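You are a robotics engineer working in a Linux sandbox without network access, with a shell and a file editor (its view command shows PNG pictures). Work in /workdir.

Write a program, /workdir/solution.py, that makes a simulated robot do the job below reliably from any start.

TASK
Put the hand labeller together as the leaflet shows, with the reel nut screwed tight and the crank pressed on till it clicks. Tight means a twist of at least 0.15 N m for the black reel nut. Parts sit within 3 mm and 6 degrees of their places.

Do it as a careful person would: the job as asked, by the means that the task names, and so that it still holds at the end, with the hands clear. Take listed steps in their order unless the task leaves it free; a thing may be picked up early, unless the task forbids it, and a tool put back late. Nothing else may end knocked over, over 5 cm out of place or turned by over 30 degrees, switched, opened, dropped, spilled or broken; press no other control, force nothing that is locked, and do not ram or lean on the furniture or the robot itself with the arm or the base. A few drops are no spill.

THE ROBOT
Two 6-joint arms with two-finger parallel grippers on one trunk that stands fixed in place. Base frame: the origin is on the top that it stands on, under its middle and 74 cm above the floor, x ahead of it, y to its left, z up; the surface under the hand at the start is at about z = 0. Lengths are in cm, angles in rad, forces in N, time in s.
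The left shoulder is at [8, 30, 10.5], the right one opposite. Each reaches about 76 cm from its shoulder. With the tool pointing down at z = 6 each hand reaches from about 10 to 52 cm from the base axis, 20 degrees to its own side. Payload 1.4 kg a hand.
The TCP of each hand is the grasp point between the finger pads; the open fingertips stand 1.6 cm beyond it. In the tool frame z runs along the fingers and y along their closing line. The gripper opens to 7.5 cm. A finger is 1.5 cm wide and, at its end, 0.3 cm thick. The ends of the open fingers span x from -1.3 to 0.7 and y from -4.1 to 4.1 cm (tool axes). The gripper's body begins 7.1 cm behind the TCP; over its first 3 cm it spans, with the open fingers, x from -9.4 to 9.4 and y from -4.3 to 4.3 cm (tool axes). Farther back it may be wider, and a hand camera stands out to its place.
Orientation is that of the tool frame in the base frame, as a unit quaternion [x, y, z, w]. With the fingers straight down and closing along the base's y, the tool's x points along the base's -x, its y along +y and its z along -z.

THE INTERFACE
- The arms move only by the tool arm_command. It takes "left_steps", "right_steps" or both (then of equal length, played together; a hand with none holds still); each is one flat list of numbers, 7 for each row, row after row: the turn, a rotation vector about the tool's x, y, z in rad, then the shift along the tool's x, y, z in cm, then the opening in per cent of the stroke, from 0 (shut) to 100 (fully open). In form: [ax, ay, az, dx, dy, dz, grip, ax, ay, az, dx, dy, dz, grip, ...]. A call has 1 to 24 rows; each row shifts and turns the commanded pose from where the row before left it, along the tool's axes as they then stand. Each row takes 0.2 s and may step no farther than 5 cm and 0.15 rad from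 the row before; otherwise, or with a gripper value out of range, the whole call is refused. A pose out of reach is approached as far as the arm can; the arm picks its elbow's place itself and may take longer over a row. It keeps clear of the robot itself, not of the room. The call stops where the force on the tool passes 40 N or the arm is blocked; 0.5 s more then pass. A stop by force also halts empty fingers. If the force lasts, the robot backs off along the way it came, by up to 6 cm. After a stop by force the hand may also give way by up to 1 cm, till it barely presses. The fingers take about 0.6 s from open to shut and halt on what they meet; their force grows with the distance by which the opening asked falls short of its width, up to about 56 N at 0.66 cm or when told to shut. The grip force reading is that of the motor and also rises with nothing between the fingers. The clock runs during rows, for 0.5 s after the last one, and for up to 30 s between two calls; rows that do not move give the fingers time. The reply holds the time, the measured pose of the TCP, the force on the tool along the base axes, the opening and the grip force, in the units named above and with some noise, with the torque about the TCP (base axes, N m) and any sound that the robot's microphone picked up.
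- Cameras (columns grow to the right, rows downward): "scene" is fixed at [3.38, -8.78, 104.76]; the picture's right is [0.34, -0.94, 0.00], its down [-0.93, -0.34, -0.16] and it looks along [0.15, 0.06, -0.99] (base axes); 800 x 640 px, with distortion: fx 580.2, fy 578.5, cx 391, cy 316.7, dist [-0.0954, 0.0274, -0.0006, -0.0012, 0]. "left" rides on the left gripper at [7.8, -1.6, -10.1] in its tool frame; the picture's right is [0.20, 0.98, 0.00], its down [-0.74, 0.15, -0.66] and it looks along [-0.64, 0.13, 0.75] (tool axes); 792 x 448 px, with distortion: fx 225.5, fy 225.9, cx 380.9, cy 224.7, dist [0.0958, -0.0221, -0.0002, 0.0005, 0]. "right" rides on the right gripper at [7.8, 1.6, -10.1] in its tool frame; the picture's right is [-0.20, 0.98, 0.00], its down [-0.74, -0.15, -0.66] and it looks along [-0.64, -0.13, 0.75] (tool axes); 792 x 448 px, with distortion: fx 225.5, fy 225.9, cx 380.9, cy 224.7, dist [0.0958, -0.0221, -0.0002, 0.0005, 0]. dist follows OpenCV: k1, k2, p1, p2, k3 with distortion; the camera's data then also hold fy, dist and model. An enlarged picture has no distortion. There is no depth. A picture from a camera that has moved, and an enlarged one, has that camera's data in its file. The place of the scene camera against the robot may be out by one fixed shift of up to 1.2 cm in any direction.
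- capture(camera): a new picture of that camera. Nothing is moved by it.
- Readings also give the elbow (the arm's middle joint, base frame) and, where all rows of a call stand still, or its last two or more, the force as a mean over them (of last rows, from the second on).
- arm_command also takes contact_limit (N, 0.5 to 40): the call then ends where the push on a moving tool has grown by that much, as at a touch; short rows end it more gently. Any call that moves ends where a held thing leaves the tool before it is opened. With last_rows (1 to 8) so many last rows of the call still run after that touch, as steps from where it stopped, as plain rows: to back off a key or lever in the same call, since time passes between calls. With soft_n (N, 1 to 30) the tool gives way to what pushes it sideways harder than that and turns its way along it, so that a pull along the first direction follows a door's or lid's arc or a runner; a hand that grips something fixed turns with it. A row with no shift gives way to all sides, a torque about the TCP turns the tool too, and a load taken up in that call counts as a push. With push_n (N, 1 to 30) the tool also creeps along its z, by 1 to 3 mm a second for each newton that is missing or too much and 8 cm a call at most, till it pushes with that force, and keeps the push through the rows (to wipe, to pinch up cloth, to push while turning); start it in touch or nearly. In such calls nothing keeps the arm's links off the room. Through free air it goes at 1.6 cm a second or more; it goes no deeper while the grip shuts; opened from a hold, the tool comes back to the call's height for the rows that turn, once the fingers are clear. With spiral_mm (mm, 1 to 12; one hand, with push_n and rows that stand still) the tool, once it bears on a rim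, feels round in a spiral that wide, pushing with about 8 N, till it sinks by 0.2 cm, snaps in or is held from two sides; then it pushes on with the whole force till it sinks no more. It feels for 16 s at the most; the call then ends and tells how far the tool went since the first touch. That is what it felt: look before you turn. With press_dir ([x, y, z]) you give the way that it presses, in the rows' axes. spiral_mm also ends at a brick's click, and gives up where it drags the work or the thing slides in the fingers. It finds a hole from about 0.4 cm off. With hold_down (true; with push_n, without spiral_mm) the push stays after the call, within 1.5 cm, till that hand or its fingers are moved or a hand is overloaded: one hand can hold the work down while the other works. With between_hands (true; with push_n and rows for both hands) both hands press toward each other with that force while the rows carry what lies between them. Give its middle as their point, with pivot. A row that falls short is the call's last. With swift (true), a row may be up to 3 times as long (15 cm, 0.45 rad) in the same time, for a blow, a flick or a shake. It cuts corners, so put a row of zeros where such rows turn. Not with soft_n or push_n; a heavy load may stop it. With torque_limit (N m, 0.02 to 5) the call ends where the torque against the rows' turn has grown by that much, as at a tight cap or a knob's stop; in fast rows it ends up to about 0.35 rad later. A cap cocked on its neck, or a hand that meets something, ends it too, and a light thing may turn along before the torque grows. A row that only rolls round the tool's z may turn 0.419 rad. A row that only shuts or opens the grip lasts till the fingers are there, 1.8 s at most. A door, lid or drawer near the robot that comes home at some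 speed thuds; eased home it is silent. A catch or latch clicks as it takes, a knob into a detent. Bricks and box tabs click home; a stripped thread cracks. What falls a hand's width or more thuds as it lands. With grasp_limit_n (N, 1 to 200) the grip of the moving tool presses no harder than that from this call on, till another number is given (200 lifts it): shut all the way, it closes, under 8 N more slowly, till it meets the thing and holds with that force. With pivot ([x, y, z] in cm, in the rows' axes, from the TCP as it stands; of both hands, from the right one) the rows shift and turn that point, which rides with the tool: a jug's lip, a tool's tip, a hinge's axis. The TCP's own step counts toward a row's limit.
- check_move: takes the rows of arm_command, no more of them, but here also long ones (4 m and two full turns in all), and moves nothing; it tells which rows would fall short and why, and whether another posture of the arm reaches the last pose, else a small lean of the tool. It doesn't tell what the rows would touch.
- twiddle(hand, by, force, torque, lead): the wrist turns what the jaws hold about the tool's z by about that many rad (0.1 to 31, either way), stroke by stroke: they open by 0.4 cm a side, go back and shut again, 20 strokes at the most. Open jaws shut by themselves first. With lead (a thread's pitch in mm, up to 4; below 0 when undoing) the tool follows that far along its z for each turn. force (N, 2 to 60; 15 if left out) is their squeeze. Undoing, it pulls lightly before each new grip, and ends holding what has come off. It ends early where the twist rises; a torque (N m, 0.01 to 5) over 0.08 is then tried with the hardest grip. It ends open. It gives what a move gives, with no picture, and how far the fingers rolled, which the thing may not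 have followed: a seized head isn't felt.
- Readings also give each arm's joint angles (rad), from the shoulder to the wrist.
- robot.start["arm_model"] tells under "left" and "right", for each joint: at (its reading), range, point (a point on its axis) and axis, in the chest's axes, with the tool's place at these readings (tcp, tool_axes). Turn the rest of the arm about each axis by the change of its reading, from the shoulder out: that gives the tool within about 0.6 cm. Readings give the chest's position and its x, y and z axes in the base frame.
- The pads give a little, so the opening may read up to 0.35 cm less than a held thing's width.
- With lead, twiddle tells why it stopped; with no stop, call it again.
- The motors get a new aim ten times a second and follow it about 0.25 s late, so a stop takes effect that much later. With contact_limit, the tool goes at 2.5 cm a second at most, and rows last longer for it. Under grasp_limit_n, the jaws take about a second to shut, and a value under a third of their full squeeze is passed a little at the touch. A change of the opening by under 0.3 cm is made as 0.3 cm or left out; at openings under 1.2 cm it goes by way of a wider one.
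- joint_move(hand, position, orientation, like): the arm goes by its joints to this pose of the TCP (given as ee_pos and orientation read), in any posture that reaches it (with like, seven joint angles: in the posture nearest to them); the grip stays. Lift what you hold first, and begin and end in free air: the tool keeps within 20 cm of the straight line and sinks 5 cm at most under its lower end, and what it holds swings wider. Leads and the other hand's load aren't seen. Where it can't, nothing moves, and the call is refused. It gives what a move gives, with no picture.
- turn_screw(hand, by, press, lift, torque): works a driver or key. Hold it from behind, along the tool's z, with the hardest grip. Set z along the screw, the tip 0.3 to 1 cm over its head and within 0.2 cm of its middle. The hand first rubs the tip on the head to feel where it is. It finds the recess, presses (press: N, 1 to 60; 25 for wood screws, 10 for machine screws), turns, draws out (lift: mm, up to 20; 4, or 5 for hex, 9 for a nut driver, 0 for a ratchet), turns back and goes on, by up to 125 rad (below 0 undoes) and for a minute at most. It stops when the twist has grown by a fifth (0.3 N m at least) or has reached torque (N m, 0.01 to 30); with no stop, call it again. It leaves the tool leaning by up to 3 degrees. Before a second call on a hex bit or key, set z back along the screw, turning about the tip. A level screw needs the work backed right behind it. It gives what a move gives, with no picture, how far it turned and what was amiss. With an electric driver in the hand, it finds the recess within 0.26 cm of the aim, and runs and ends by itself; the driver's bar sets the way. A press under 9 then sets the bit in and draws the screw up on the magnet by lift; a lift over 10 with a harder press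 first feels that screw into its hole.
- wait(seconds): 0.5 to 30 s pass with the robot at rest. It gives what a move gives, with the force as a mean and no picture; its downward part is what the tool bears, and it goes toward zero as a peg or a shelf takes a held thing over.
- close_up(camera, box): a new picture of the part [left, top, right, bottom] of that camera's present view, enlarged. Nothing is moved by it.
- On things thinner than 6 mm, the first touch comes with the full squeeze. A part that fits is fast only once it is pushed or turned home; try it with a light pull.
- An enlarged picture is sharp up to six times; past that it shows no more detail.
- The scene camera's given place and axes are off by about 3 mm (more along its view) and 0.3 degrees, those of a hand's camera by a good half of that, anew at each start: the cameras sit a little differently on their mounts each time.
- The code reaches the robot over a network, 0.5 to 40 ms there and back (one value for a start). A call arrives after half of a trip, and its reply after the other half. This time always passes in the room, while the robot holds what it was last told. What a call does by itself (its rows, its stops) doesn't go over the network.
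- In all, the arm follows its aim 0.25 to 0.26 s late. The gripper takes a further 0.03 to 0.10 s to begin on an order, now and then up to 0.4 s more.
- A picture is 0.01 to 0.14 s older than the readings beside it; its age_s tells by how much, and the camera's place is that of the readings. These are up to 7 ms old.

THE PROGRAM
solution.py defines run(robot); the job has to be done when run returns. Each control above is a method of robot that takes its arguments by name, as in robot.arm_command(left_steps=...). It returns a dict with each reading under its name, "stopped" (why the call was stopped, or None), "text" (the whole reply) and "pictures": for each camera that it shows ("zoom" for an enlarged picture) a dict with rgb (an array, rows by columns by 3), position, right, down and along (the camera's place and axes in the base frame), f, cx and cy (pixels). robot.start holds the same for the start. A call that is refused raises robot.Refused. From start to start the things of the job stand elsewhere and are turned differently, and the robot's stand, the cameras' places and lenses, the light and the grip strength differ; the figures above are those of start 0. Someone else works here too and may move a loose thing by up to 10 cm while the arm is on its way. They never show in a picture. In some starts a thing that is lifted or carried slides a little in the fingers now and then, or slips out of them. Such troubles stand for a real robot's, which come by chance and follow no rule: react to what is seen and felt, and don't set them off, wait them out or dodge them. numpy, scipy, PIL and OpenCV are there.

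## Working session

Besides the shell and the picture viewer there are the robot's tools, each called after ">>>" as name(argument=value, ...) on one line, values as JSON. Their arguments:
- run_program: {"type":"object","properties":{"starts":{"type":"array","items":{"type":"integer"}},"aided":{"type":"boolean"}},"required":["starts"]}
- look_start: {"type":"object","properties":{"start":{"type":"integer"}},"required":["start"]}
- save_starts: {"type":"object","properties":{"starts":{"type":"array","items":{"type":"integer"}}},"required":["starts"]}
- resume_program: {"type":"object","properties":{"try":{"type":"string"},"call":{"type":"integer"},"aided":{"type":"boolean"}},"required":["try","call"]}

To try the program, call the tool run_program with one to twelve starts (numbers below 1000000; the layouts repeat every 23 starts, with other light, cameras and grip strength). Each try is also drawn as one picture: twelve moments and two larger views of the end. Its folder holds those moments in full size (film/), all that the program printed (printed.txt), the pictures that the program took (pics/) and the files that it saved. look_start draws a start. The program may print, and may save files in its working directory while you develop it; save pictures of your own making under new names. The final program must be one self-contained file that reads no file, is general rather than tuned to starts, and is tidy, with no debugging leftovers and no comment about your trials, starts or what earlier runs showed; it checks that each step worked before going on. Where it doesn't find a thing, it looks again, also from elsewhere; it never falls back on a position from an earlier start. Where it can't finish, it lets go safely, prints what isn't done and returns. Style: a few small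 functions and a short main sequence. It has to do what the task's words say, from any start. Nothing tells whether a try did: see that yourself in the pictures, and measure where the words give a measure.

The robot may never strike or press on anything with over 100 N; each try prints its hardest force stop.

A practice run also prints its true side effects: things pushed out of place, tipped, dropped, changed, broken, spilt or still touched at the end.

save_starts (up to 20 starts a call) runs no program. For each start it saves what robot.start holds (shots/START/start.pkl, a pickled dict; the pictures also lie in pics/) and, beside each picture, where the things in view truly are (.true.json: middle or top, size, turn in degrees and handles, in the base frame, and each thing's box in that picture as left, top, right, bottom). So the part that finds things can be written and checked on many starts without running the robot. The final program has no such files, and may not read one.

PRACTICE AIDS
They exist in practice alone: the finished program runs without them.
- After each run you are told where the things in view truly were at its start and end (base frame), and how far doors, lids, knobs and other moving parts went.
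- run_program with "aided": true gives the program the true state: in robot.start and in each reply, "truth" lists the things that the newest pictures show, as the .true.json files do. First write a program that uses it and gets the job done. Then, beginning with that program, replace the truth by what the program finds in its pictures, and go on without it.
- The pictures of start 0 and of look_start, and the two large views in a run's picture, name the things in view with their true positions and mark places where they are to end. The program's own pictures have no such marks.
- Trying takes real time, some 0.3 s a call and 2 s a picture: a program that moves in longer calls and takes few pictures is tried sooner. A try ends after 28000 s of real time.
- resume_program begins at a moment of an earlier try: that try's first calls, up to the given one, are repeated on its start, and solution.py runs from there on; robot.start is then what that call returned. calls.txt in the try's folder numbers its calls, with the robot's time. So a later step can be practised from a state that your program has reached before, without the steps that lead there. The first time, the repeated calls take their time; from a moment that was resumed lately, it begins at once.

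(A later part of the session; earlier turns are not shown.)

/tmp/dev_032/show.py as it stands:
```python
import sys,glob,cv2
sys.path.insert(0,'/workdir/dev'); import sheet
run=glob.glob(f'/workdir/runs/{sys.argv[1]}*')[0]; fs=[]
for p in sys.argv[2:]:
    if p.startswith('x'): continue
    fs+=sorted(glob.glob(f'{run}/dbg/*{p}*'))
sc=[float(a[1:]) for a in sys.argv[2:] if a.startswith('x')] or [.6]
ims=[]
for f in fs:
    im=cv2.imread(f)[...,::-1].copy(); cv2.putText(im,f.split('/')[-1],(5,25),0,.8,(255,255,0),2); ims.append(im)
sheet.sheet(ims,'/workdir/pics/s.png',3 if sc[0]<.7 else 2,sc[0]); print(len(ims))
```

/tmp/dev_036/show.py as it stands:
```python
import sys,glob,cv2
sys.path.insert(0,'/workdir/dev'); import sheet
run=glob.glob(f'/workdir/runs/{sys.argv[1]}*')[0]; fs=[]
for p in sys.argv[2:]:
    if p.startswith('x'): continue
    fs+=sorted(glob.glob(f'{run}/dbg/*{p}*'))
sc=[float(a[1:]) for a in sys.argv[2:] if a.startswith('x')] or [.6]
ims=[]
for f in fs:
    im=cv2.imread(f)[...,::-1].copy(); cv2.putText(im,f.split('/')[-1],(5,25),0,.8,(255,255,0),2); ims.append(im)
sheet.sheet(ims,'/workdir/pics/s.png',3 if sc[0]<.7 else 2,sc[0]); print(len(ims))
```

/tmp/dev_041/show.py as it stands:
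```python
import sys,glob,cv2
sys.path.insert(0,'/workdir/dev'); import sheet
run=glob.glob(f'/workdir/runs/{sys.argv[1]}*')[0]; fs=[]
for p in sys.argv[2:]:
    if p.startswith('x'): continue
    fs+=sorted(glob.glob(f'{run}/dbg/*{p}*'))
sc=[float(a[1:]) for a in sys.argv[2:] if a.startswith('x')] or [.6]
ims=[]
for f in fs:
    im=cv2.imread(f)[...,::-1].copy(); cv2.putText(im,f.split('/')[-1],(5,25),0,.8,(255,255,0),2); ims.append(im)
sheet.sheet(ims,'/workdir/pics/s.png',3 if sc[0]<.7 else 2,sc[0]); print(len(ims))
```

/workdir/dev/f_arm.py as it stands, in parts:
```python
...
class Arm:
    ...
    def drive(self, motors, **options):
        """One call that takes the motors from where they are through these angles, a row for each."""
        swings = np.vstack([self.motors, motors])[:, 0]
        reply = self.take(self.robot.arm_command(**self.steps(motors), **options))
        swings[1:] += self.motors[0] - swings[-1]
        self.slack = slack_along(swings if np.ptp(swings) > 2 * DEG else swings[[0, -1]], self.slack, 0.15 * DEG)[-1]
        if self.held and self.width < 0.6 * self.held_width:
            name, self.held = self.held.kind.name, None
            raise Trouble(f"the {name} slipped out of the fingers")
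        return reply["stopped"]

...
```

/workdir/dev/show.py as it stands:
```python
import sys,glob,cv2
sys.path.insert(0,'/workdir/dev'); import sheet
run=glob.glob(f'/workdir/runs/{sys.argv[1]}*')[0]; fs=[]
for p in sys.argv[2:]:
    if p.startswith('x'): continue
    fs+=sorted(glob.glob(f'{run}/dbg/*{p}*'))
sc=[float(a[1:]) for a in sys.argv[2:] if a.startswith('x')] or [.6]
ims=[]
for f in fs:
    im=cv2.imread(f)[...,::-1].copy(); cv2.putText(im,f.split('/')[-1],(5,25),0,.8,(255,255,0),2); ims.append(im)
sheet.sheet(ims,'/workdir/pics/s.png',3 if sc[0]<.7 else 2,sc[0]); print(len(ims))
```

>>> run_program(starts=[1,3,4,6,7,9,10,12,14,16,20,22])

```text
start 1: the program ran to its end; ended at 582 s after 541 calls; force stops 0; side effects: none; picture: runs/047_start1/film.png
truly, at the start (base frame, cm): labeller base middle [32.8, -8.6, 4.3], turned -90.0 degrees; grey reel hub middle [41.8, 23.7, 2.1], turned -118.0 degrees; ampoule label roll middle [34.2, 9.9, 1.9], turned -90.0 degrees; red reel cover middle [24.0, 22.3, 1.5], turned 38.0 degrees; white guide roller middle [21.0, -11.4, 2.2], turned 112.0 degrees; white guide roller middle [15.3, 6.3, 1.4], turned 102.0 degrees; steel peel plate middle [45.8, -14.5, 2.5], turned -90.0 degrees; blue take-up spool middle [30.6, -39.5, 2.3], turned 58.0 degrees; black drive drum middle [44.4, -22.0, 2.8], turned 82.0 degrees; orange ampoule nest middle [18.2, -22.1, 1.3], turned 170.0 degrees; black reel nut middle [47.6, 0.8, 1.5], turned 7.0 degrees; crank middle [32.1, -32.6, 1.8], turned 26.0 degrees; labeller work board middle [34.8, -8.6, 1.0], turned -90.0 degrees; labeller leaflet middle [62.5, -7.0, 13.3], turned -90.0 degrees; red tape gun middle [24.9, 68.5, 2.9], turned 0.0 degrees
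truly, at the end (base frame, cm): labeller base middle [32.8, -8.6, 4.3], turned -90.0 degrees; grey reel hub middle [41.8, 23.7, 2.1], turned -118.0 degrees; ampoule label roll middle [34.2, 9.9, 1.9], turned -90.0 degrees; red reel cover middle [24.0, 22.3, 1.5], turned 38.0 degrees; white guide roller middle [31.0, -9.0, 3.7], turned 114.0 degrees; white guide roller middle [27.5, -5.1, 3.7], turned 118.0 degrees; steel peel plate middle [28.8, -12.2, 4.0], turned -90.0 degrees; blue take-up spool middle [30.6, -39.5, 2.3], turned 58.0 degrees; black drive drum middle [44.4, -22.0, 2.8], turned 82.0 degrees; orange ampoule nest middle [28.7, -17.8, 3.1], turned -90.0 degrees; black reel nut middle [47.6, 0.8, 1.5], turned 7.0 degrees; crank middle [32.1, -32.6, 1.8], turned 26.0 degrees
Trouble: dropped the peel plate
Trouble: dropped the peel plate
Trouble: the peel plate isn't between the fingers as it should be
Trouble: the peel plate isn't between the fingers as it should be

start 3: the program ran to its end; ended at 2288 s after 1826 calls; force stops 0; side effects: none; picture: runs/047_start3/film.png
truly, at the start (base frame, cm): labeller base middle [33.0, -2.0, 4.3], turned -90.0 degrees; grey reel hub middle [30.9, 28.1, 2.1], turned 110.0 degrees; ampoule label roll middle [45.8, 8.5, 1.9], turned -10.0 degrees; red reel cover middle [12.1, 15.1, 0.7], turned -124.0 degrees; white guide roller middle [22.0, 6.0, 2.2], turned -73.0 degrees; white guide roller middle [15.3, -12.3, 1.4], turned -51.0 degrees; steel peel plate middle [46.0, -8.0, 2.5], turned -90.0 degrees; blue take-up spool middle [32.4, -20.6, 2.3], turned -66.0 degrees; black drive drum middle [48.4, -23.6, 2.8], turned -68.0 degrees; orange ampoule nest middle [9.2, -14.0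, 0.8], turned -17.0 degrees; black reel nut middle [32.5, 17.9, 1.5], turned -116.0 degrees; crank middle [31.4, -32.5, 1.8], turned -102.0 degrees; labeller work board middle [35.0, -2.0, 1.0], turned -90.0 degrees; labeller leaflet middle [61.9, 3.1, 13.3], turned -88.0 degrees
truly, at the end (base frame, cm): labeller base middle [33.0, -2.0, 4.3], turned -90.0 degrees; grey reel hub middle [30.9, 28.1, 2.1], turned 110.0 degrees; ampoule label roll middle [45.8, 8.5, 1.9], turned -10.0 degrees; red reel cover middle [12.1, 15.1, 0.7], turned -124.0 degrees; white guide roller middle [27.8, 1.6, 3.7], turned -57.0 degrees; white guide roller middle [31.2, -2.4, 3.7], turned -81.0 degrees; steel peel plate middle [30.6, -5.4, 4.0], turned -90.0 degrees; blue take-up spool middle [32.4, -20.6, 2.3], turned -66.0 degrees; black drive drum middle [48.4, -23.6, 2.8], turned -68.0 degrees; orange ampoule nest middle [28.9, -11.2, 3.1], turned -90.0 degrees; black reel nut middle [32.5, 17.9, 1.5], turned -116.0 degrees; crank middle [31.4, -32.5, 1.8], turned -102.0 degrees
Trouble: the white roller isn't where it was
Trouble: dropped the peel plate
Trouble: the peel plate isn't where it was
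Trouble: the peel plate isn't where it was
Trouble: the peel plate isn't where it was
Trouble: the peel plate isn't to be found
Trouble: the peel plate isn't where it was
Trouble: the peel plate isn't to be found
Trouble: the peel plate isn't where it was
Trouble: dropped the peel plate
Trouble: the peel plate isn't where it was
Not done: fit the peel plate

start 4: the program ran to its end; ended at 476 s after 504 calls; force stops 0; side effects: none; picture: runs/047_start4/film.png
truly, at the start (base frame, cm): labeller base middle [32.9, -9.6, 4.3], turned -90.0 degrees; grey reel hub middle [50.3, 19.9, 2.1], turned 106.0 degrees; ampoule label roll middle [34.5, 8.9, 1.9], turned -90.0 degrees; red reel cover middle [24.3, 20.6, 1.5], turned 41.0 degrees; white guide roller middle [13.6, -7.4, 1.4], turned 14.0 degrees; white guide roller middle [29.8, -37.8, 2.2], turned 102.0 degrees; steel peel plate middle [45.9, -15.7, 2.5], turned -90.0 degrees; blue take-up spool middle [44.2, -39.6, 2.3], turned 92.0 degrees; black drive drum middle [48.2, -25.1, 2.8], turned -172.0 degrees; orange ampoule nest middle [20.7, -33.8, 1.6], turned 126.0 degrees; black reel nut middle [49.4, -7.3, 1.5], turned 51.0 degrees; crank middle [30.6, -27.0, 1.8], turned -106.0 degrees; labeller work board middle [34.9, -9.6, 1.0], turned -90.0 degrees; labeller leaflet middle [62.5, -12.0, 13.3], turned -90.0 degrees; red tape gun middle [24.9, 63.5, 2.9], turned 0.0 degrees
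truly, at the end (base frame, cm): labeller base middle [32.9, -9.6, 4.3], turned -90.0 degrees; grey reel hub middle [50.3, 19.9, 2.1], turned 106.0 degrees; ampoule label roll middle [34.5, 8.9, 1.9], turned -90.0 degrees; red reel cover middle [24.3, 20.6, 1.5], turned 41.0 degrees; white guide roller middle [31.0, -10.0, 3.7], turned -32.0 degrees; white guide roller middle [27.7, -5.9, 3.7], turned 160.0 degrees; steel peel plate middle [28.9, -13.1, 4.0], turned 90.0 degrees; blue take-up spool middle [44.2, -39.6, 2.3], turned 92.0 degrees; black drive drum middle [48.2, -25.1, 2.8], turned -172.0 degrees; orange ampoule nest middle [28.8, -18.7, 3.1], turned -91.0 degrees; black reel nut middle [49.4, -7.3, 1.5], turned 51.0 degrees; crank middle [30.6, -27.0, 1.8], turned -106.0 degrees; red tape gun middle [24.9, 63.5, 2.9], turned 0.0 degrees
Trouble: the white roller isn't where it was
Trouble: the arm doesn't get there
Trouble: dropped the peel plate
Trouble: dropped the peel plate

start 6: the program ran to its end; ended at 346 s after 290 calls; force stops 0; side effects: none; picture: runs/047_start6/film.png
truly, at the start (base frame, cm): labeller base middle [33.0, 8.0, 4.3], turned -90.0 degrees; grey reel hub middle [32.9, 40.4, 2.1], turned -70.0 degrees; ampoule label roll middle [34.5, 26.5, 1.9], turned -90.0 degrees; red reel cover middle [11.0, 14.7, 0.7], turned -115.0 degrees; white guide roller middle [16.1, -2.5, 1.4], turned -172.0 degrees; white guide roller middle [12.5, 1.7, 1.4], turned 33.0 degrees; steel peel plate middle [46.0, 2.0, 2.5], turned -90.0 degrees; blue take-up spool middle [47.5, -25.6, 2.1], turned -149.0 degrees; black drive drum middle [37.7, -11.7, 2.8], turned 42.0 degrees; orange ampoule nest middle [28.2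, -24.2, 1.6], turned 33.0 degrees; black reel nut middle [41.9, 29.0, 1.5], turned 87.0 degrees; crank middle [30.8, -10.6, 1.8], turned -87.0 degrees; labeller work board middle [35.0, 8.0, 1.0], turned -90.0 degrees; labeller leaflet middle [62.1, 8.2, 13.3], turned -89.0 degrees
truly, at the end (base frame, cm): labeller base middle [33.0, 8.0, 4.3], turned -90.0 degrees; grey reel hub middle [32.9, 40.4, 2.1], turned -70.0 degrees; ampoule label roll middle [34.5, 26.5, 1.9], turned -90.0 degrees; red reel cover middle [11.0, 14.7, 0.7], turned -115.0 degrees; white guide roller middle [27.8, 11.6, 3.7], turned -139.0 degrees; white guide roller middle [31.2, 7.6, 3.7], turned 109.0 degrees; steel peel plate middle [29.0, 4.4, 4.0], turned 90.0 degrees; blue take-up spool middle [47.5, -25.6, 2.1], turned -149.0 degrees; black drive drum middle [37.7, -11.7, 2.8], turned 42.0 degrees; orange ampoule nest middle [28.9, -1.2, 3.1], turned -90.0 degrees; black reel nut middle [41.9, 29.0, 1.5], turned 87.0 degrees; crank middle [30.8, -10.6, 1.8], turned -87.0 degrees
Trouble: dropped the peel plate
Trouble: dropped the peel plate

start 7: the program ran to its end; ended at 712 s after 566 calls; force stops 0; side effects: none; picture: runs/047_start7/film.png
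truly, at the start (base frame, cm): labeller base middle [28.0, 8.0, 4.3], turned -90.0 degrees; grey reel hub middle [44.4, 38.3, 2.1], turned 142.0 degrees; ampoule label roll middle [29.5, 26.5, 1.9], turned -90.0 degrees; red reel cover middle [20.7, 38.6, 1.5], turned -166.0 degrees; white guide roller middle [11.3, -0.3, 1.4], turned -114.0 degrees; white guide roller middle [8.3, -9.4, 1.4], turned -138.0 degrees; steel peel plate middle [41.0, 2.0, 2.5], turned -90.0 degrees; blue take-up spool middle [26.8, -13.0, 2.3], turned 74.0 degrees; black drive drum middle [39.4, -3.9, 2.8], turned -96.0 degrees; orange ampoule nest middle [18.0, -15.2, 1.6], turned -3.0 degrees; black reel nut middle [43.1, 10.2, 1.5], turned -161.0 degrees; crank middle [33.6, -18.1, 1.8], turned 96.0 degrees; labeller work board middle [30.0, 8.0, 1.0], turned -90.0 degrees; labeller leaflet middle [57.5, 8.0, 13.3], turned -90.0 degrees
truly, at the end (base frame, cm): labeller base middle [28.0, 8.0, 4.3], turned -90.0 degrees; grey reel hub middle [44.4, 38.3, 2.1], turned 142.0 degrees; ampoule label roll middle [29.5, 26.5, 1.9], turned -90.0 degrees; red reel cover middle [20.7, 38.6, 1.5], turned -166.0 degrees; white guide roller middle [26.2, 7.6, 3.7], turned -41.0 degrees; white guide roller middle [22.8, 11.6, 3.7], turned -153.0 degrees; steel peel plate middle [24.0, 4.4, 4.0], turned -90.0 degrees; blue take-up spool middle [26.8, -13.0, 2.3], turned 74.0 degrees; black drive drum middle [39.4, -3.9, 2.8], turned -96.0 degrees; orange ampoule nest middle [23.9, -1.2, 3.1], turned -90.0 degrees; black reel nut middle [43.1, 10.2, 1.5], turned -161.0 degrees; crank middle [33.6, -18.1, 1.8], turned 96.0 degrees
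Trouble: the white roller isn't where it was
Trouble: dropped the peel plate
Trouble: dropped the peel plate
Trouble: the peel plate isn't where it was
Trouble: the peel plate isn't where it was
Trouble: the peel plate isn't where it was
Trouble: the peel plate isn't between the fingers as it should be
Trouble: the peel plate slipped out of the fingers

start 9: the program ran to its end; ended at 781 s after 685 calls; force stops 0; side effects: none; picture: runs/047_start9/film.png
truly, at the start (base frame, cm): labeller base middle [28.0, 13.0, 4.3], turned -90.0 degrees; grey reel hub middle [40.9, 39.8, 2.1], turned -90.0 degrees; ampoule label roll middle [42.0, 13.5, 1.9], turned 173.0 degrees; red reel cover middle [5.1, 15.7, 0.7], turned -158.0 degrees; white guide roller middle [8.5, 5.8, 1.4], turned -96.0 degrees; white guide roller middle [13.5, 6.0, 0.9], turned 90.0 degrees; steel peel plate middle [41.0, 7.0, 2.5], turned -90.0 degrees; blue take-up spool middle [31.9, -19.2, 2.3], turned 15.0 degrees; black drive drum middle [36.6, -4.0, 2.8], turned 2.0 degrees; orange ampoule nest middle [15.6, -17.7, 1.6], turned 135.0 degrees; black reel nut middle [35.6, 29.6, 1.5], turned -135.0 degrees; crank middle [29.5, -11.8, 2.8], turned -90.0 degrees; labeller work board middle [30.0, 13.0, 1.0], turned -90.0 degrees; labeller leaflet middle [57.3, 11.6, 13.3], turned -91.0 degrees
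truly, at the end (base frame, cm): labeller base middle [28.0, 13.0, 4.3], turned -90.0 degrees; grey reel hub middle [40.9, 39.8, 2.1], turned -90.0 degrees; ampoule label roll middle [42.0, 13.5, 1.9], turned 173.0 degrees; red reel cover middle [5.1, 15.7, 0.7], turned -158.0 degrees; white guide roller middle [26.2, 12.6, 3.7], turned -21.0 degrees; white guide roller middle [22.8, 16.6, 3.7], turned -12.0 degrees; steel peel plate middle [21.5, -2.5, 1.0], turned 154.0 degrees; blue take-up spool middle [31.9, -19.2, 2.3], turned 15.0 degrees; black drive drum middle [36.6, -4.0, 2.8], turned 2.0 degrees; orange ampoule nest middle [23.9, 3.8, 3.1], turned -90.0 degrees; black reel nut middle [35.6, 29.6, 1.5], turned -135.0 degrees; crank middle [29.5, -11.8, 2.8], turned -90.0 degrees
Trouble: dropped the peel plate
Trouble: the peel plate isn't where it was
Trouble: dropped the peel plate
Trouble: the peel plate slipped out of the fingers
Trouble: the arm doesn't get there
Trouble: the peel plate isn't between the fingers as it should be
Trouble: the peel plate isn't between the fingers as it should be
Trouble: the peel plate slipped out of the fingers
Trouble: the peel plate isn't where it was
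Trouble: the peel plate isn't where it was
Not done: fit the peel plate

start 10: the program ran to its end; ended at 1059 s after 974 calls; force stops 1, the hardest at 44 N; side effects: none; picture: runs/047_start10/film.png
truly, at the start (base frame, cm): labeller base middle [33.1, -10.1, 4.3], turned -90.0 degrees; grey reel hub middle [38.9, 21.4, 2.1], turned -27.0 degrees; ampoule label roll middle [39.6, 10.0, 1.9], turned 50.0 degrees; red reel cover middle [23.4, 13.2, 1.5], turned -161.0 degrees; white guide roller middle [21.7, -10.6, 2.2], turned -7.0 degrees; white guide roller middle [12.6, -16.7, 1.4], turned -79.0 degrees; steel peel plate middle [46.1, -16.2, 2.5], turned -90.0 degrees; blue take-up spool middle [38.1, -37.3, 2.3], turned -62.0 degrees; black drive drum middle [44.6, -9.9, 2.8], turned -70.0 degrees; orange ampoule nest middle [30.1, -39.6, 1.6], turned 90.0 degrees; black reel nut middle [43.7, -22.4, 1.5], turned -32.0 degrees; crank middle [41.9, -44.0, 1.5], turned 2.0 degrees; labeller work board middle [35.1, -10.1, 1.0], turned -90.0 degrees; labeller leaflet middle [62.3, -13.3, 13.3], turned -89.0 degrees; red tape gun middle [24.9, 63.5, 2.9], turned 0.0 degrees
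truly, at the end (base frame, cm): labeller base middle [33.1, -10.1, 4.3], turned -90.0 degrees; grey reel hub middle [38.9, 21.4, 2.1], turned -27.0 degrees; ampoule label roll middle [39.6, 10.0, 1.9], turned 50.0 degrees; red reel cover middle [23.4, 13.2, 1.5], turned -161.0 degrees; white guide roller middle [31.4, -10.5, 3.7], turned -22.0 degrees; white guide roller middle [27.9, -6.4, 3.7], turned -50.0 degrees; steel peel plate middle [29.2, -13.7, 4.0], turned -90.0 degrees; blue take-up spool middle [38.1, -37.3, 2.3], turned -62.0 degrees; black drive drum middle [44.6, -9.9, 2.8], turned -70.0 degrees; orange ampoule nest middle [29.0, -19.2, 3.1], turned -90.0 degrees; black reel nut middle [43.7, -22.4, 1.5], turned -32.0 degrees; crank middle [41.9, -44.0, 1.5], turned 2.0 degrees
Trouble: dropped the peel plate
Trouble: dropped the peel plate
Trouble: the hand met something
Trouble: the peel plate isn't where it was
Trouble: the peel plate isn't where it was
Trouble: the peel plate isn't where it was
Trouble: the peel plate isn't to be found

start 12: the program ran to its end; ended at 999 s after 855 calls; force stops 0; side effects: none; picture: runs/047_start12/film.png
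truly, at the start (base frame, cm): labeller base middle [33.0, -2.0, 4.3], turned -90.0 degrees; grey reel hub middle [47.8, 26.8, 2.1], turned 29.0 degrees; ampoule label roll middle [36.0, 17.9, 1.9], turned 41.0 degrees; red reel cover middle [17.2, 5.2, 1.2], turned 123.0 degrees; white guide roller middle [8.0, 15.1, 1.4], turned -167.0 degrees; white guide roller middle [26.7, -24.6, 2.2], turned -127.0 degrees; steel peel plate middle [46.0, -8.0, 2.5], turned -90.0 degrees; blue take-up spool middle [41.1, -30.2, 2.3], turned 167.0 degrees; black drive drum middle [45.8, -19.0, 2.8], turned -5.0 degrees; orange ampoule nest middle [13.9, -16.1, 0.8], turned 17.0 degrees; black reel nut middle [47.3, 3.5, 1.5], turned -160.0 degrees; crank middle [31.9, -32.6, 1.8], turned -62.0 degrees; labeller work board middle [35.0, -2.0, 1.0], turned -90.0 degrees; labeller leaflet middle [62.0, -5.0, 13.3], turned -91.0 degrees
truly, at the end (base frame, cm): labeller base middle [33.0, -2.0, 4.3], turned -90.0 degrees; grey reel hub middle [47.8, 26.8, 2.1], turned 29.0 degrees; ampoule label roll middle [36.0, 17.9, 1.9], turned 41.0 degrees; red reel cover middle [17.2, 5.2, 1.2], turned 123.0 degrees; white guide roller middle [27.8, 1.6, 3.7], turned 147.0 degrees; white guide roller middle [31.2, -2.4, 3.7], turned -74.0 degrees; steel peel plate middle [29.0, -5.6, 4.0], turned -90.0 degrees; blue take-up spool middle [41.1, -30.2, 2.3], turned 167.0 degrees; black drive drum middle [45.8, -19.0, 2.8], turned -5.0 degrees; orange ampoule nest middle [29.0, -11.2, 3.1], turned -89.0 degrees; black reel nut middle [47.3, 3.5, 1.5], turned -160.0 degrees; crank middle [31.9, -32.6, 1.8], turned -62.0 degrees
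Trouble: dropped the peel plate
Trouble: the peel plate isn't where it was
Trouble: the peel plate isn't between the fingers as it should be
Trouble: the peel plate isn't between the fingers as it should be
Trouble: the peel plate isn't between the fingers as it should be
Trouble: the peel plate isn't where it was
Trouble: dropped the peel plate
Trouble: the peel plate doesn't sit on its place
Trouble: the peel plate isn't between the fingers as it should be

start 14: the program ran to its end; ended at 1267 s after 1357 calls; force stops 0; side effects: none; picture: runs/047_start14/film.png
truly, at the start (base frame, cm): labeller base middle [32.6, -12.7, 4.3], turned -89.0 degrees; grey reel hub middle [47.8, 15.6, 2.1], turned 4.0 degrees; ampoule label roll middle [42.0, 5.7, 1.9], turned -158.0 degrees; red reel cover middle [17.3, 17.2, 1.3], turned 136.0 degrees; white guide roller middle [12.3, -2.6, 1.4], turned -36.0 degrees; white guide roller middle [11.8, -8.8, 1.4], turned -23.0 degrees; steel peel plate middle [45.7, -18.5, 2.5], turned -89.0 degrees; blue take-up spool middle [47.5, -40.8, 2.3], turned 38.0 degrees; black drive drum middle [46.8, -25.4, 2.8], turned -71.0 degrees; orange ampoule nest middle [23.4, -36.6, 1.6], turned -156.0 degrees; black reel nut middle [49.2, 5.1, 1.5], turned -97.0 degrees; crank middle [32.1, -44.9, 1.8], turned 1.0 degrees; labeller work board middle [34.6, -12.7, 1.0], turned -89.0 degrees; labeller leaflet middle [62.5, -12.0, 13.3], turned -90.0 degrees; red tape gun middle [24.9, 63.5, 2.9], turned 0.0 degrees
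truly, at the end (base frame, cm): labeller base middle [32.6, -12.7, 4.3], turned -89.0 degrees; grey reel hub middle [47.8, 15.6, 2.1], turned 4.0 degrees; ampoule label roll middle [42.0, 5.7, 1.9], turned -158.0 degrees; red reel cover middle [17.3, 17.2, 1.3], turned 136.0 degrees; white guide roller middle [30.8, -13.2, 3.7], turned -79.0 degrees; white guide roller middle [27.4, -9.2, 3.7], turned -52.0 degrees; steel peel plate middle [28.8, -16.1, 4.5], turned -87.0 degrees; blue take-up spool middle [47.5, -40.8, 2.3], turned 38.0 degrees; black drive drum middle [46.8, -25.4, 2.8], turned -71.0 degrees; orange ampoule nest middle [28.7, -22.0, 3.1], turned -89.0 degrees; black reel nut middle [49.2, 5.1, 1.5], turned -97.0 degrees; crank middle [32.1, -44.9, 1.8], turned 1.0 degrees
Trouble: dropped the peel plate
Trouble: dropped the peel plate
Trouble: the arm doesn't get there
Trouble: the peel plate isn't between the fingers as it should be
Trouble: the peel plate slipped out of the fingers
Trouble: the peel plate isn't between the fingers as it should be
Trouble: the peel plate isn't between the fingers as it should be
Trouble: the peel plate isn't to be found
Trouble: the peel plate slipped out of the fingers
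Trouble: the peel plate isn't where it was
Not done: fit the peel plate

start 16: the program ran to its end; ended at 527 s after 475 calls; force stops 0; side effects: none; picture: runs/047_start16/film.png
truly, at the start (base frame, cm): labeller base middle [28.0, -2.0, 4.3], turned -90.0 degrees; grey reel hub middle [44.5, 28.7, 2.1], turned 64.0 degrees; ampoule label roll middle [41.3, 7.8, 1.9], turned -178.0 degrees; red reel cover middle [25.5, 29.4, 1.5], turned 20.0 degrees; white guide roller middle [13.6, 15.7, 0.9], turned 87.0 degrees; white guide roller middle [10.5, 2.5, 1.4], turned -61.0 degrees; steel peel plate middle [41.0, -8.0, 2.5], turned -90.0 degrees; blue take-up spool middle [45.6, -34.6, 2.1], turned -71.0 degrees; black drive drum middle [42.0, -16.5, 2.8], turned -115.0 degrees; orange ampoule nest middle [16.8, -4.5, 1.6], turned 111.0 degrees; black reel nut middle [31.3, 17.9, 1.5], turned 47.0 degrees; crank middle [27.3, -35.7, 1.5], turned -160.0 degrees; labeller work board middle [30.0, -2.0, 1.0], turned -90.0 degrees; labeller leaflet middle [56.8, 0.0, 13.3], turned -90.0 degrees
truly, at the end (base frame, cm): labeller base middle [28.0, -2.0, 4.3], turned -90.0 degrees; grey reel hub middle [44.5, 28.7, 2.1], turned 64.0 degrees; ampoule label roll middle [41.3, 7.8, 1.9], turned -178.0 degrees; red reel cover middle [25.5, 29.4, 1.5], turned 20.0 degrees; white guide roller middle [22.8, 1.6, 3.7], turned -107.0 degrees; white guide roller middle [26.2, -2.4, 3.7], turned -93.0 degrees; steel peel plate middle [24.0, -5.6, 4.0], turned 89.0 degrees; blue take-up spool middle [45.6, -34.6, 2.1], turned -71.0 degrees; black drive drum middle [42.0, -16.5, 2.8], turned -115.0 degrees; orange ampoule nest middle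 [24.0, -11.2, 3.1], turned -91.0 degrees; black reel nut middle [31.3, 17.9, 1.5], turned 47.0 degrees; crank middle [27.3, -35.7, 1.5], turned -161.0 degrees; red tape gun middle [19.9, 73.5, 2.9], turned 0.0 degrees
Trouble: dropped the peel plate
Trouble: dropped the peel plate
Trouble: the arm doesn't get there

start 20: the program ran to its end; ended at 776 s after 941 calls; force stops 0; side effects: none; picture: runs/047_start20/film.png
truly, at the start (base frame, cm): labeller base middle [33.0, -6.8, 4.3], turned -90.0 degrees; grey reel hub middle [38.3, 22.5, 2.1], turned 10.0 degrees; ampoule label roll middle [34.6, 11.7, 1.9], turned -90.0 degrees; red reel cover middle [12.8, -7.0, 0.7], turned 88.0 degrees; white guide roller middle [25.4, 15.6, 2.2], turned 105.0 degrees; white guide roller middle [23.4, -39.1, 2.2], turned -113.0 degrees; steel peel plate middle [46.0, -12.9, 2.5], turned -90.0 degrees; blue take-up spool middle [47.5, -32.7, 2.3], turned -90.0 degrees; black drive drum middle [47.1, 1.9, 2.8], turned -173.0 degrees; orange ampoule nest middle [29.0, -36.1, 1.6], turned 100.0 degrees; black reel nut middle [47.6, 13.2, 1.5], turned 4.0 degrees; crank middle [35.6, -38.7, 1.8], turned 5.0 degrees; labeller work board middle [35.0, -6.8, 1.0], turned -90.0 degrees; labeller leaflet middle [62.1, -7.4, 13.3], turned -90.0 degrees; red tape gun middle [24.9, 68.5, 2.9], turned 0.0 degrees
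truly, at the end (base frame, cm): labeller base middle [33.0, -6.8, 4.3], turned -90.0 degrees; grey reel hub middle [38.3, 22.5, 2.1], turned 10.0 degrees; ampoule label roll middle [34.6, 11.7, 1.9], turned -90.0 degrees; red reel cover middle [12.8, -7.0, 0.7], turned 88.0 degrees; white guide roller middle [27.9, -3.2, 3.7], turned 77.0 degrees; white guide roller middle [31.2, -7.2, 3.7], turned -32.0 degrees; steel peel plate middle [29.0, -10.4, 4.0], turned 90.0 degrees; blue take-up spool middle [47.5, -32.7, 2.3], turned -90.0 degrees; black drive drum middle [47.1, 1.9, 2.8], turned -173.0 degrees; orange ampoule nest middle [29.0, -16.0, 3.1], turned -90.0 degrees; black reel nut middle [47.6, 13.2, 1.5], turned 4.0 degrees; crank middle [35.6, -38.7, 1.8], turned 5.0 degrees
Trouble: dropped the peel plate
Trouble: dropped the peel plate
Trouble: the peel plate isn't between the fingers as it should be
Trouble: the peel plate slipped out of the fingers
Trouble: the peel plate isn't where it was

start 22: the program ran to its end; ended at 1758 s after 1398 calls; force stops 0; side effects: none; picture: runs/047_start22/film.png
truly, at the start (base frame, cm): labeller base middle [33.0, -7.0, 4.3], turned -90.0 degrees; grey reel hub middle [48.1, 26.6, 2.0], turned 133.0 degrees; ampoule label roll middle [48.0, 9.7, 1.9], turned 86.0 degrees; red reel cover middle [12.7, 7.5, 0.7], turned -100.0 degrees; white guide roller middle [25.3, 17.8, 2.2], turned 18.0 degrees; white guide roller middle [16.2, -12.0, 1.4], turned 23.0 degrees; steel peel plate middle [46.0, -13.0, 2.5], turned -90.0 degrees; blue take-up spool middle [45.1, -39.1, 2.3], turned 119.0 degrees; black drive drum middle [47.9, -6.8, 2.8], turned -59.0 degrees; orange ampoule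 nest middle [23.7, -30.2, 1.6], turned -46.0 degrees; black reel nut middle [44.3, 2.3, 1.5], turned 39.0 degrees; crank middle [31.4, -28.8, 1.8], turned -127.0 degrees; labeller work board middle [35.0, -7.0, 1.0], turned -90.0 degrees; labeller leaflet middle [62.5, -7.0, 13.3], turned -90.0 degrees; red tape gun middle [24.9, 68.5, 2.9], turned 0.0 degrees
truly, at the end (base frame, cm): labeller base middle [33.0, -7.0, 4.3], turned -90.0 degrees; grey reel hub middle [48.1, 26.6, 2.0], turned 133.0 degrees; ampoule label roll middle [48.0, 9.7, 1.9], turned 86.0 degrees; red reel cover middle [12.7, 7.5, 0.7], turned -100.0 degrees; white guide roller middle [27.8, -3.4, 3.7], turned -14.0 degrees; white guide roller middle [31.2, -7.4, 3.7], turned -19.0 degrees; steel peel plate middle [39.2, -7.4, 2.5], turned 172.0 degrees; blue take-up spool middle [45.1, -39.1, 2.3], turned 119.0 degrees; black drive drum middle [47.9, -6.8, 2.8], turned -59.0 degrees; orange ampoule nest middle [28.9, -16.2, 3.1], turned -90.0 degrees; black reel nut middle [44.3, 2.3, 1.5], turned 39.0 degrees; crank middle [31.4, -28.8, 1.8], turned -127.0 degrees
Trouble: dropped the peel plate
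Trouble: the peel plate isn't where it was
Trouble: the peel plate isn't where it was
Trouble: the peel plate isn't where it was
Trouble: the peel plate isn't where it was
Trouble: the peel plate isn't where it was
Trouble: the peel plate isn't where it was
Trouble: the peel plate isn't where it was
Trouble: the peel plate isn't where it was
Trouble: the peel plate isn't to be found
Not done: fit the peel plate
```

```bash
cd /workdir; cat > /tmp/p.sh <<'E'
#!/bin/bash
# p.sh RUN [max]
n=$(grep -n "DROP" runs/$1/log.txt | head -1 | cut -d: -f1); sed -n "$n,\$p" runs/$1/log.txt | grep -v "travel\|spot\|park\|changed\|sight\|eased\|\] plate \|\] base\|None None\|OTHER" | sed 's/  */ /g; s/free-flat.*//; s/\[ /[/g; s/ t[0-9]* r[0-9]*\]/]/; s/ peel plate//; s/ sunk 0.00//; s/ seen [0-9]*//; s/flat //; s/ free / /; s/-0\. /0 /g; s/0\. /0 /g; s/measure/m/; s/ plain \[.*free \[/ [/' | awk '/down/ {c++; if (c>2) next; sub(/\] \[.*/,"]")} !/down/ {c=0} {print}' | cut -c1-110 | head -${2:-80}
E
chmod +x /tmp/p.sh; /tmp/p.sh 047_start9 100
```

```text
[281] DROP [35.5 6.8 10.9]
[282] TROUBLE dropped the
[299] search 0.61 [36.2 6.61 1.17] [72.4 71.3 68.9] 
[313] plan cost 15.5 left lean 59 grip 3.0 seat tilt 28
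[315] m 0.79 0.82 [37.74 6.75 0.96] 
[315] m 0.72 0.38 [38.14 6.76 0.97] 
[317] m 0.78 0.78 [37.76 6.79 0.96] 
[325] m 0.02 0.02 [37.69 6.78 0.96] 
[325] TROUBLE the isn't where it was
[342] search 0.63 [39.59 6.64 0.99] [68.1 -65.8 -71.6] 
[347] m 0.52 0.56 [37.73 6.6 1.01] 
[347] m 0.51 0.57 [37.73 6.59 1.01] 
[347] m 0.42 0.14 [37.58 6.51 0.96] 
[347] m 0.51 0.63 [37.72 6.59 1.06] 
[403] plan cost 19.3 left lean 94 grip 3.0 HALT [22.2 -7.2 0.95] [41.8 -100.8 -100.8] tilt 4
[405] m 0.77 0.79 [37.72 6.73 0.98] 
[405] m 0.45 0.58 [37.59 6.63 1.29] 
[407] m 0.75 0.79 [37.76 6.65 0.99] 
[410] m 0.74 0.74 [37.72 6.69 0.98] 
[411] down 6 True [0 0 0 0.04 -0.11 0.41]
[412] down 6 True [-0.01 0 0 0.04 -0.1 0.46]
[414] gripped 2.88 34.6 [0 -0.01 0 0.01 0.07 -0.45]
[416] load plain 0.57 0.75 w 2.88 [0 -0.03 0.01 -0.16 0.06 0.42] 
[417] DROP [24.7 -4.9 9.9]
[418] TROUBLE dropped the
[435] search 0.63 [25.17 -5.5 1.04] [49.9 -93.1 -99.2] 
[435] plan cost 7.6 left lean 59 grip 3.0 seat tilt 29
[437] m 0.77 0.82 [23.76 -4.21 0.99] 
[437] m 0.81 0.82 [23.77 -4.21 0.98] 
[439] m 0.73 0.30 [23.66 -4.34 0.96] 
[442] m 0.77 0.71 [23.66 -4.3 0.96] 
[443] down 6 True [0 0 0 0.05 -0.03 0.83]
[445] gripped 2.88 30.4 [0 0.01 0 -0.01 0.08 -0.12]
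[447] load plain 0.07 0.11 w 2.37 [0 -0.1 0.01 -0.24 -0.03 -0.25] 
[448] TROUBLE the slipped out of the fingers
[465] search 0.62 [20.99 -2.51 1.16] [85.8 41.9 44.6] 
[469] plan cost 17.4 left lean 59 grip 3.0 seat tilt 29
[471] m 0.76 0.81 [22.41 -3.26 0.96] 
[471] m 0.77 0.81 [22.41 -3.26 0.96] 
[473] m 0.75 0.78 [22.26 -3.35 0.97] 
[481] m 0.33 0.43 [22.09 -3.27 0.97] 
[486] down 6 True [-0.01 -0.01 0 0.09 -0.22 0.88]
[488] gripped 2.88 30.3 [-0.01 0.02 0 0.25 0.12 -0.24]
[490] load plain 0.74 0.84 w 2.88 [0 0.01 0 -0.21 0 0.19] 
[494] load plain 0.50 0.71 w 2.88 [-0.03 -0.13 -0.02 -0.42 0.13 -0.24] 
[503] load plain 0.65 0.74 w 2.88 [0.02 -0.12 0.02 -0.14 -0.08 -0.39] 
[510] TROUBLE the arm doesn't get there
[521] load plain 0.48 0.79 w 2.88 [0 0.25 0 0.19 0 1.01] 
[522] aside -0.0 [21. -7.7 0.95] [-90 0 -0.]
[523] down 6 False [-0.01 0 0 0.1 -0.06 -0.08]
[525] plan cost 8.0 left lean 59 grip 3.0 seat tilt 31
[527] m 0.77 0.80 [21.1 -5.68 0.96] 
[527] m 0.77 0.77 [21.1 -5.68 0.96] 
[529] m 0.73 0.74 [21.2 -5.55 0.96] 
[531] m 0.38 0.26 [21.18 -5.61 0.96] 
[532] down 6 True [0 0 0 0.04 0.06 0.5 ]
[533] down 6 True [0 0 0 0.01 0.05 0.5 ]
[535] gripped 0.0 26.2 [0 0.01 0.01 -0.12 -0.1 -0.31]
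[535] TROUBLE the isn't between the fingers as it should be
[552] search 0.67 [21.21 -7.75 1.24] [-3.5 -129.8 -122. ] 
[557] m 0.68 0.68 [21.17 -5.95 0.96] 
[557] m 0.68 0.68 [21.17 -5.95 0.96] 
[557] m 0.63 0.23 [21.19 -5.97 1. ] 
[557] m 0.68 0.68 [21.17 -5.96 0.96] 
[557] plan cost 11.0 left lean 59 grip 3.0 seat tilt 31
[561] m 0.77 0.78 [21.3 -5.73 0.96] 
[561] m 0.77 0.77 [21.3 -5.73 0.96] 
[563] m 0.75 0.75 [21.26 -5.71 0.97] 
[565] m 0.72 0.72 [21.3 -5.61 0.97] 
[566] down 6 True [0 0 0 -0.1 -0.03 0.47]
[567] down 6 True [-0.01 0 0 -0.13 -0.09 0.47]
[569] gripped 0.0 31.9 [0 0 0 -0.01 0.2 -0.37]
[569] TROUBLE the isn't between the fingers as it should be
[579] search 0.70 [22.63 -4.93 1.02] [89.5 -11.1 -15.1] 
[583] m 0.66 0.66 [22.11 -6.51 0.96] 
[583] m 0.67 0.66 [22.11 -6.51 0.95] 
[583] m 0.66 0.59 [22.11 -6.52 0.98] 
[583] m 0.19 0.24 [21.88 -6.85 1.01] 
[583] plan cost 8.1 left lean 59 grip 3.0 seat tilt 31
[587] m 0.79 0.79 [22.25 -6.29 0.96] 
[587] m 0.79 0.79 [22.25 -6.3 0.96] 
[589] m 0.77 0.77 [22.26 -6.22 0.96] 
[591] m 0.73 0.73 [22.3 -6.12 0.96] 
[592] down 6 True [0 0 0 0.07 -0.08 0.58]
[593] down 6 True [0 0 0 0.01 -0.07 0.57]
[595] gripped 2.88 30.2 [0 0.01 -0.01 0.2 -0.17 -0.53]
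[597] load plain 0.44 0.78 w 2.88 [0.01 0.02 0.01 -0.33 -0.06 0.29] 
[598] TROUBLE the slipped out of the fingers
[615] search 0.61 [22.25 -1.04 1.17] [91.3 -19. -22.3] 
[623] plan cost 12.3 left lean 59 grip 3.0 seat tilt 29
[625] m 0.79 0.81 [21.66 -2.45 0.95] 
[625] m 0.79 0.81 [21.66 -2.45 0.95] 
[627] m 0.83 0.84 [21.58 -2.45 0.95] 
[635] m 0.00 0.00 [21.6 -2.37 0.98] 
[635] TROUBLE the isn't where it was
[652] search 0.62 [22.26 -1.04 1.17] [91.3 -19.1 -22.4] 
[658] m 0.73 0.73 [21.68 -2.58 0.96] 
[658] m 0.73 0.73 [21.68 -2.58 0.96] 
[658] m 0.73 0.73 [21.68 -2.58 0.97] 
[658] m 0.25 0.47 [21.36 -3.5 2.73] 
```

```bash
cd /workdir && python3 dev/show.py 047_start9 0442_measure 0447_load 0531_measure 0565_measure 0591_measure 0597_load x.5; sed -n '531,536p;565,570p' runs/047_start9/raw.txt | sed 's/arm_command//; s/_steps//; s/\["left joints.*//' | cut -c1-250
```

```text
6
531 close_up {'camera': 'left', 'box': [293, 152, 464, 249]} 
532  {'left': (5, [0.0, -0.0, 0.0, 0.5, -0.12, 0.87], 60), 'contact_limit': 6} -> [21.21, -4.19, 3.11] F[0.2, -0.6, 1.7] T[0.06, 0.06, -0.01] w4.5 g0.1 stopped in row 4 (left hand): the force on the tool changed by as much as was asked; the commanded
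533  {'left': (4, [0.0, -0.0, 0.0, 0.3, -0.1, 0.63], 60), 'contact_limit': 6} -> [21.2, -4.19, 3.11] F[1.0, -1.8, 3.5] T[0.06, 0.05, -0.03] w4.5 g0.3 stopped in row 3 (left hand): the force on the tool changed by as much as was asked; the commanded p
534  {'left': (6, [0.0, 0.0, 0.0, 0.0, 0.0, 0.0], 60), 'push_n': 2, 'press_dir': [0.5309, -0.0403, 0.8465]} -> [21.19, -4.2, 3.08] F[-0.5, 2.9, 3.6] T[0.03, -0.02, -0.08] w4.5 g0.0 None 
535  {'left': (1, [0.0, 0.0, 0.0, 0.0, 0.0, 0.0], 0), 'grasp_limit_n': 35} -> [21.32, -4.29, 3.1] F[0.4, -1.1, 4.4] T[0.03, 0.03, 0.04] w0.0 g26.2 None 
536  {'left': (1, [0.0, 0.0, 0.0, 0.0, 0.0, 0.0], 20)} -> [21.29, -4.33, 3.14] F[-0.3, 0.8, 0.2] T[-0.01, 0.0, -0.01] w1.5 g0.0 None 
565 close_up {'camera': 'left', 'box': [294, 152, 464, 249]} 
566  {'left': (5, [0.0, 0.0, -0.0, 0.53, -0.04, 0.85], 60), 'contact_limit': 6} -> [21.08, -4.36, 3.12] F[-0.7, 1.6, -0.1] T[0.03, -0.01, 0.01] w4.5 g0.0 stopped in row 4 (left hand): the force on the tool changed by as much as was asked; the command
567  {'left': (4, [-0.0, -0.0, -0.01, 0.46, 0.25, 0.51], 60), 'contact_limit': 6} -> [21.13, -4.39, 3.13] F[0.0, 0.9, 1.7] T[-0.02, 0.0, 0.02] w4.5 g0.2 stopped in row 3 (left hand): the force on the tool changed by as much as was asked; the commande
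568  {'left': (6, [0.0, 0.0, 0.0, 0.0, 0.0, 0.0], 60), 'push_n': 2, 'press_dir': [0.5341, -0.0405, 0.8444]} -> [21.19, -4.35, 3.12] F[-1.1, 1.4, 1.8] T[-0.03, -0.06, 0.01] w4.5 g0.0 None 
569  {'left': (1, [0.0, 0.0, 0.0, 0.0, 0.0, 0.0], 0), 'grasp_limit_n': 35} -> [21.17, -4.41, 3.11] F[0.1, 0.0, 1.4] T[0.02, 0.04, 0.0] w0.0 g31.9 None 
570  {'left': (1, [0.0, 0.0, 0.0, 0.0, 0.0, 0.0], 20)} -> [21.14, -4.5, 3.15] F[-1.8, 1.5, -0.8] T[-0.02, -0.01, -0.01] w1.5 g0.0 None 
```

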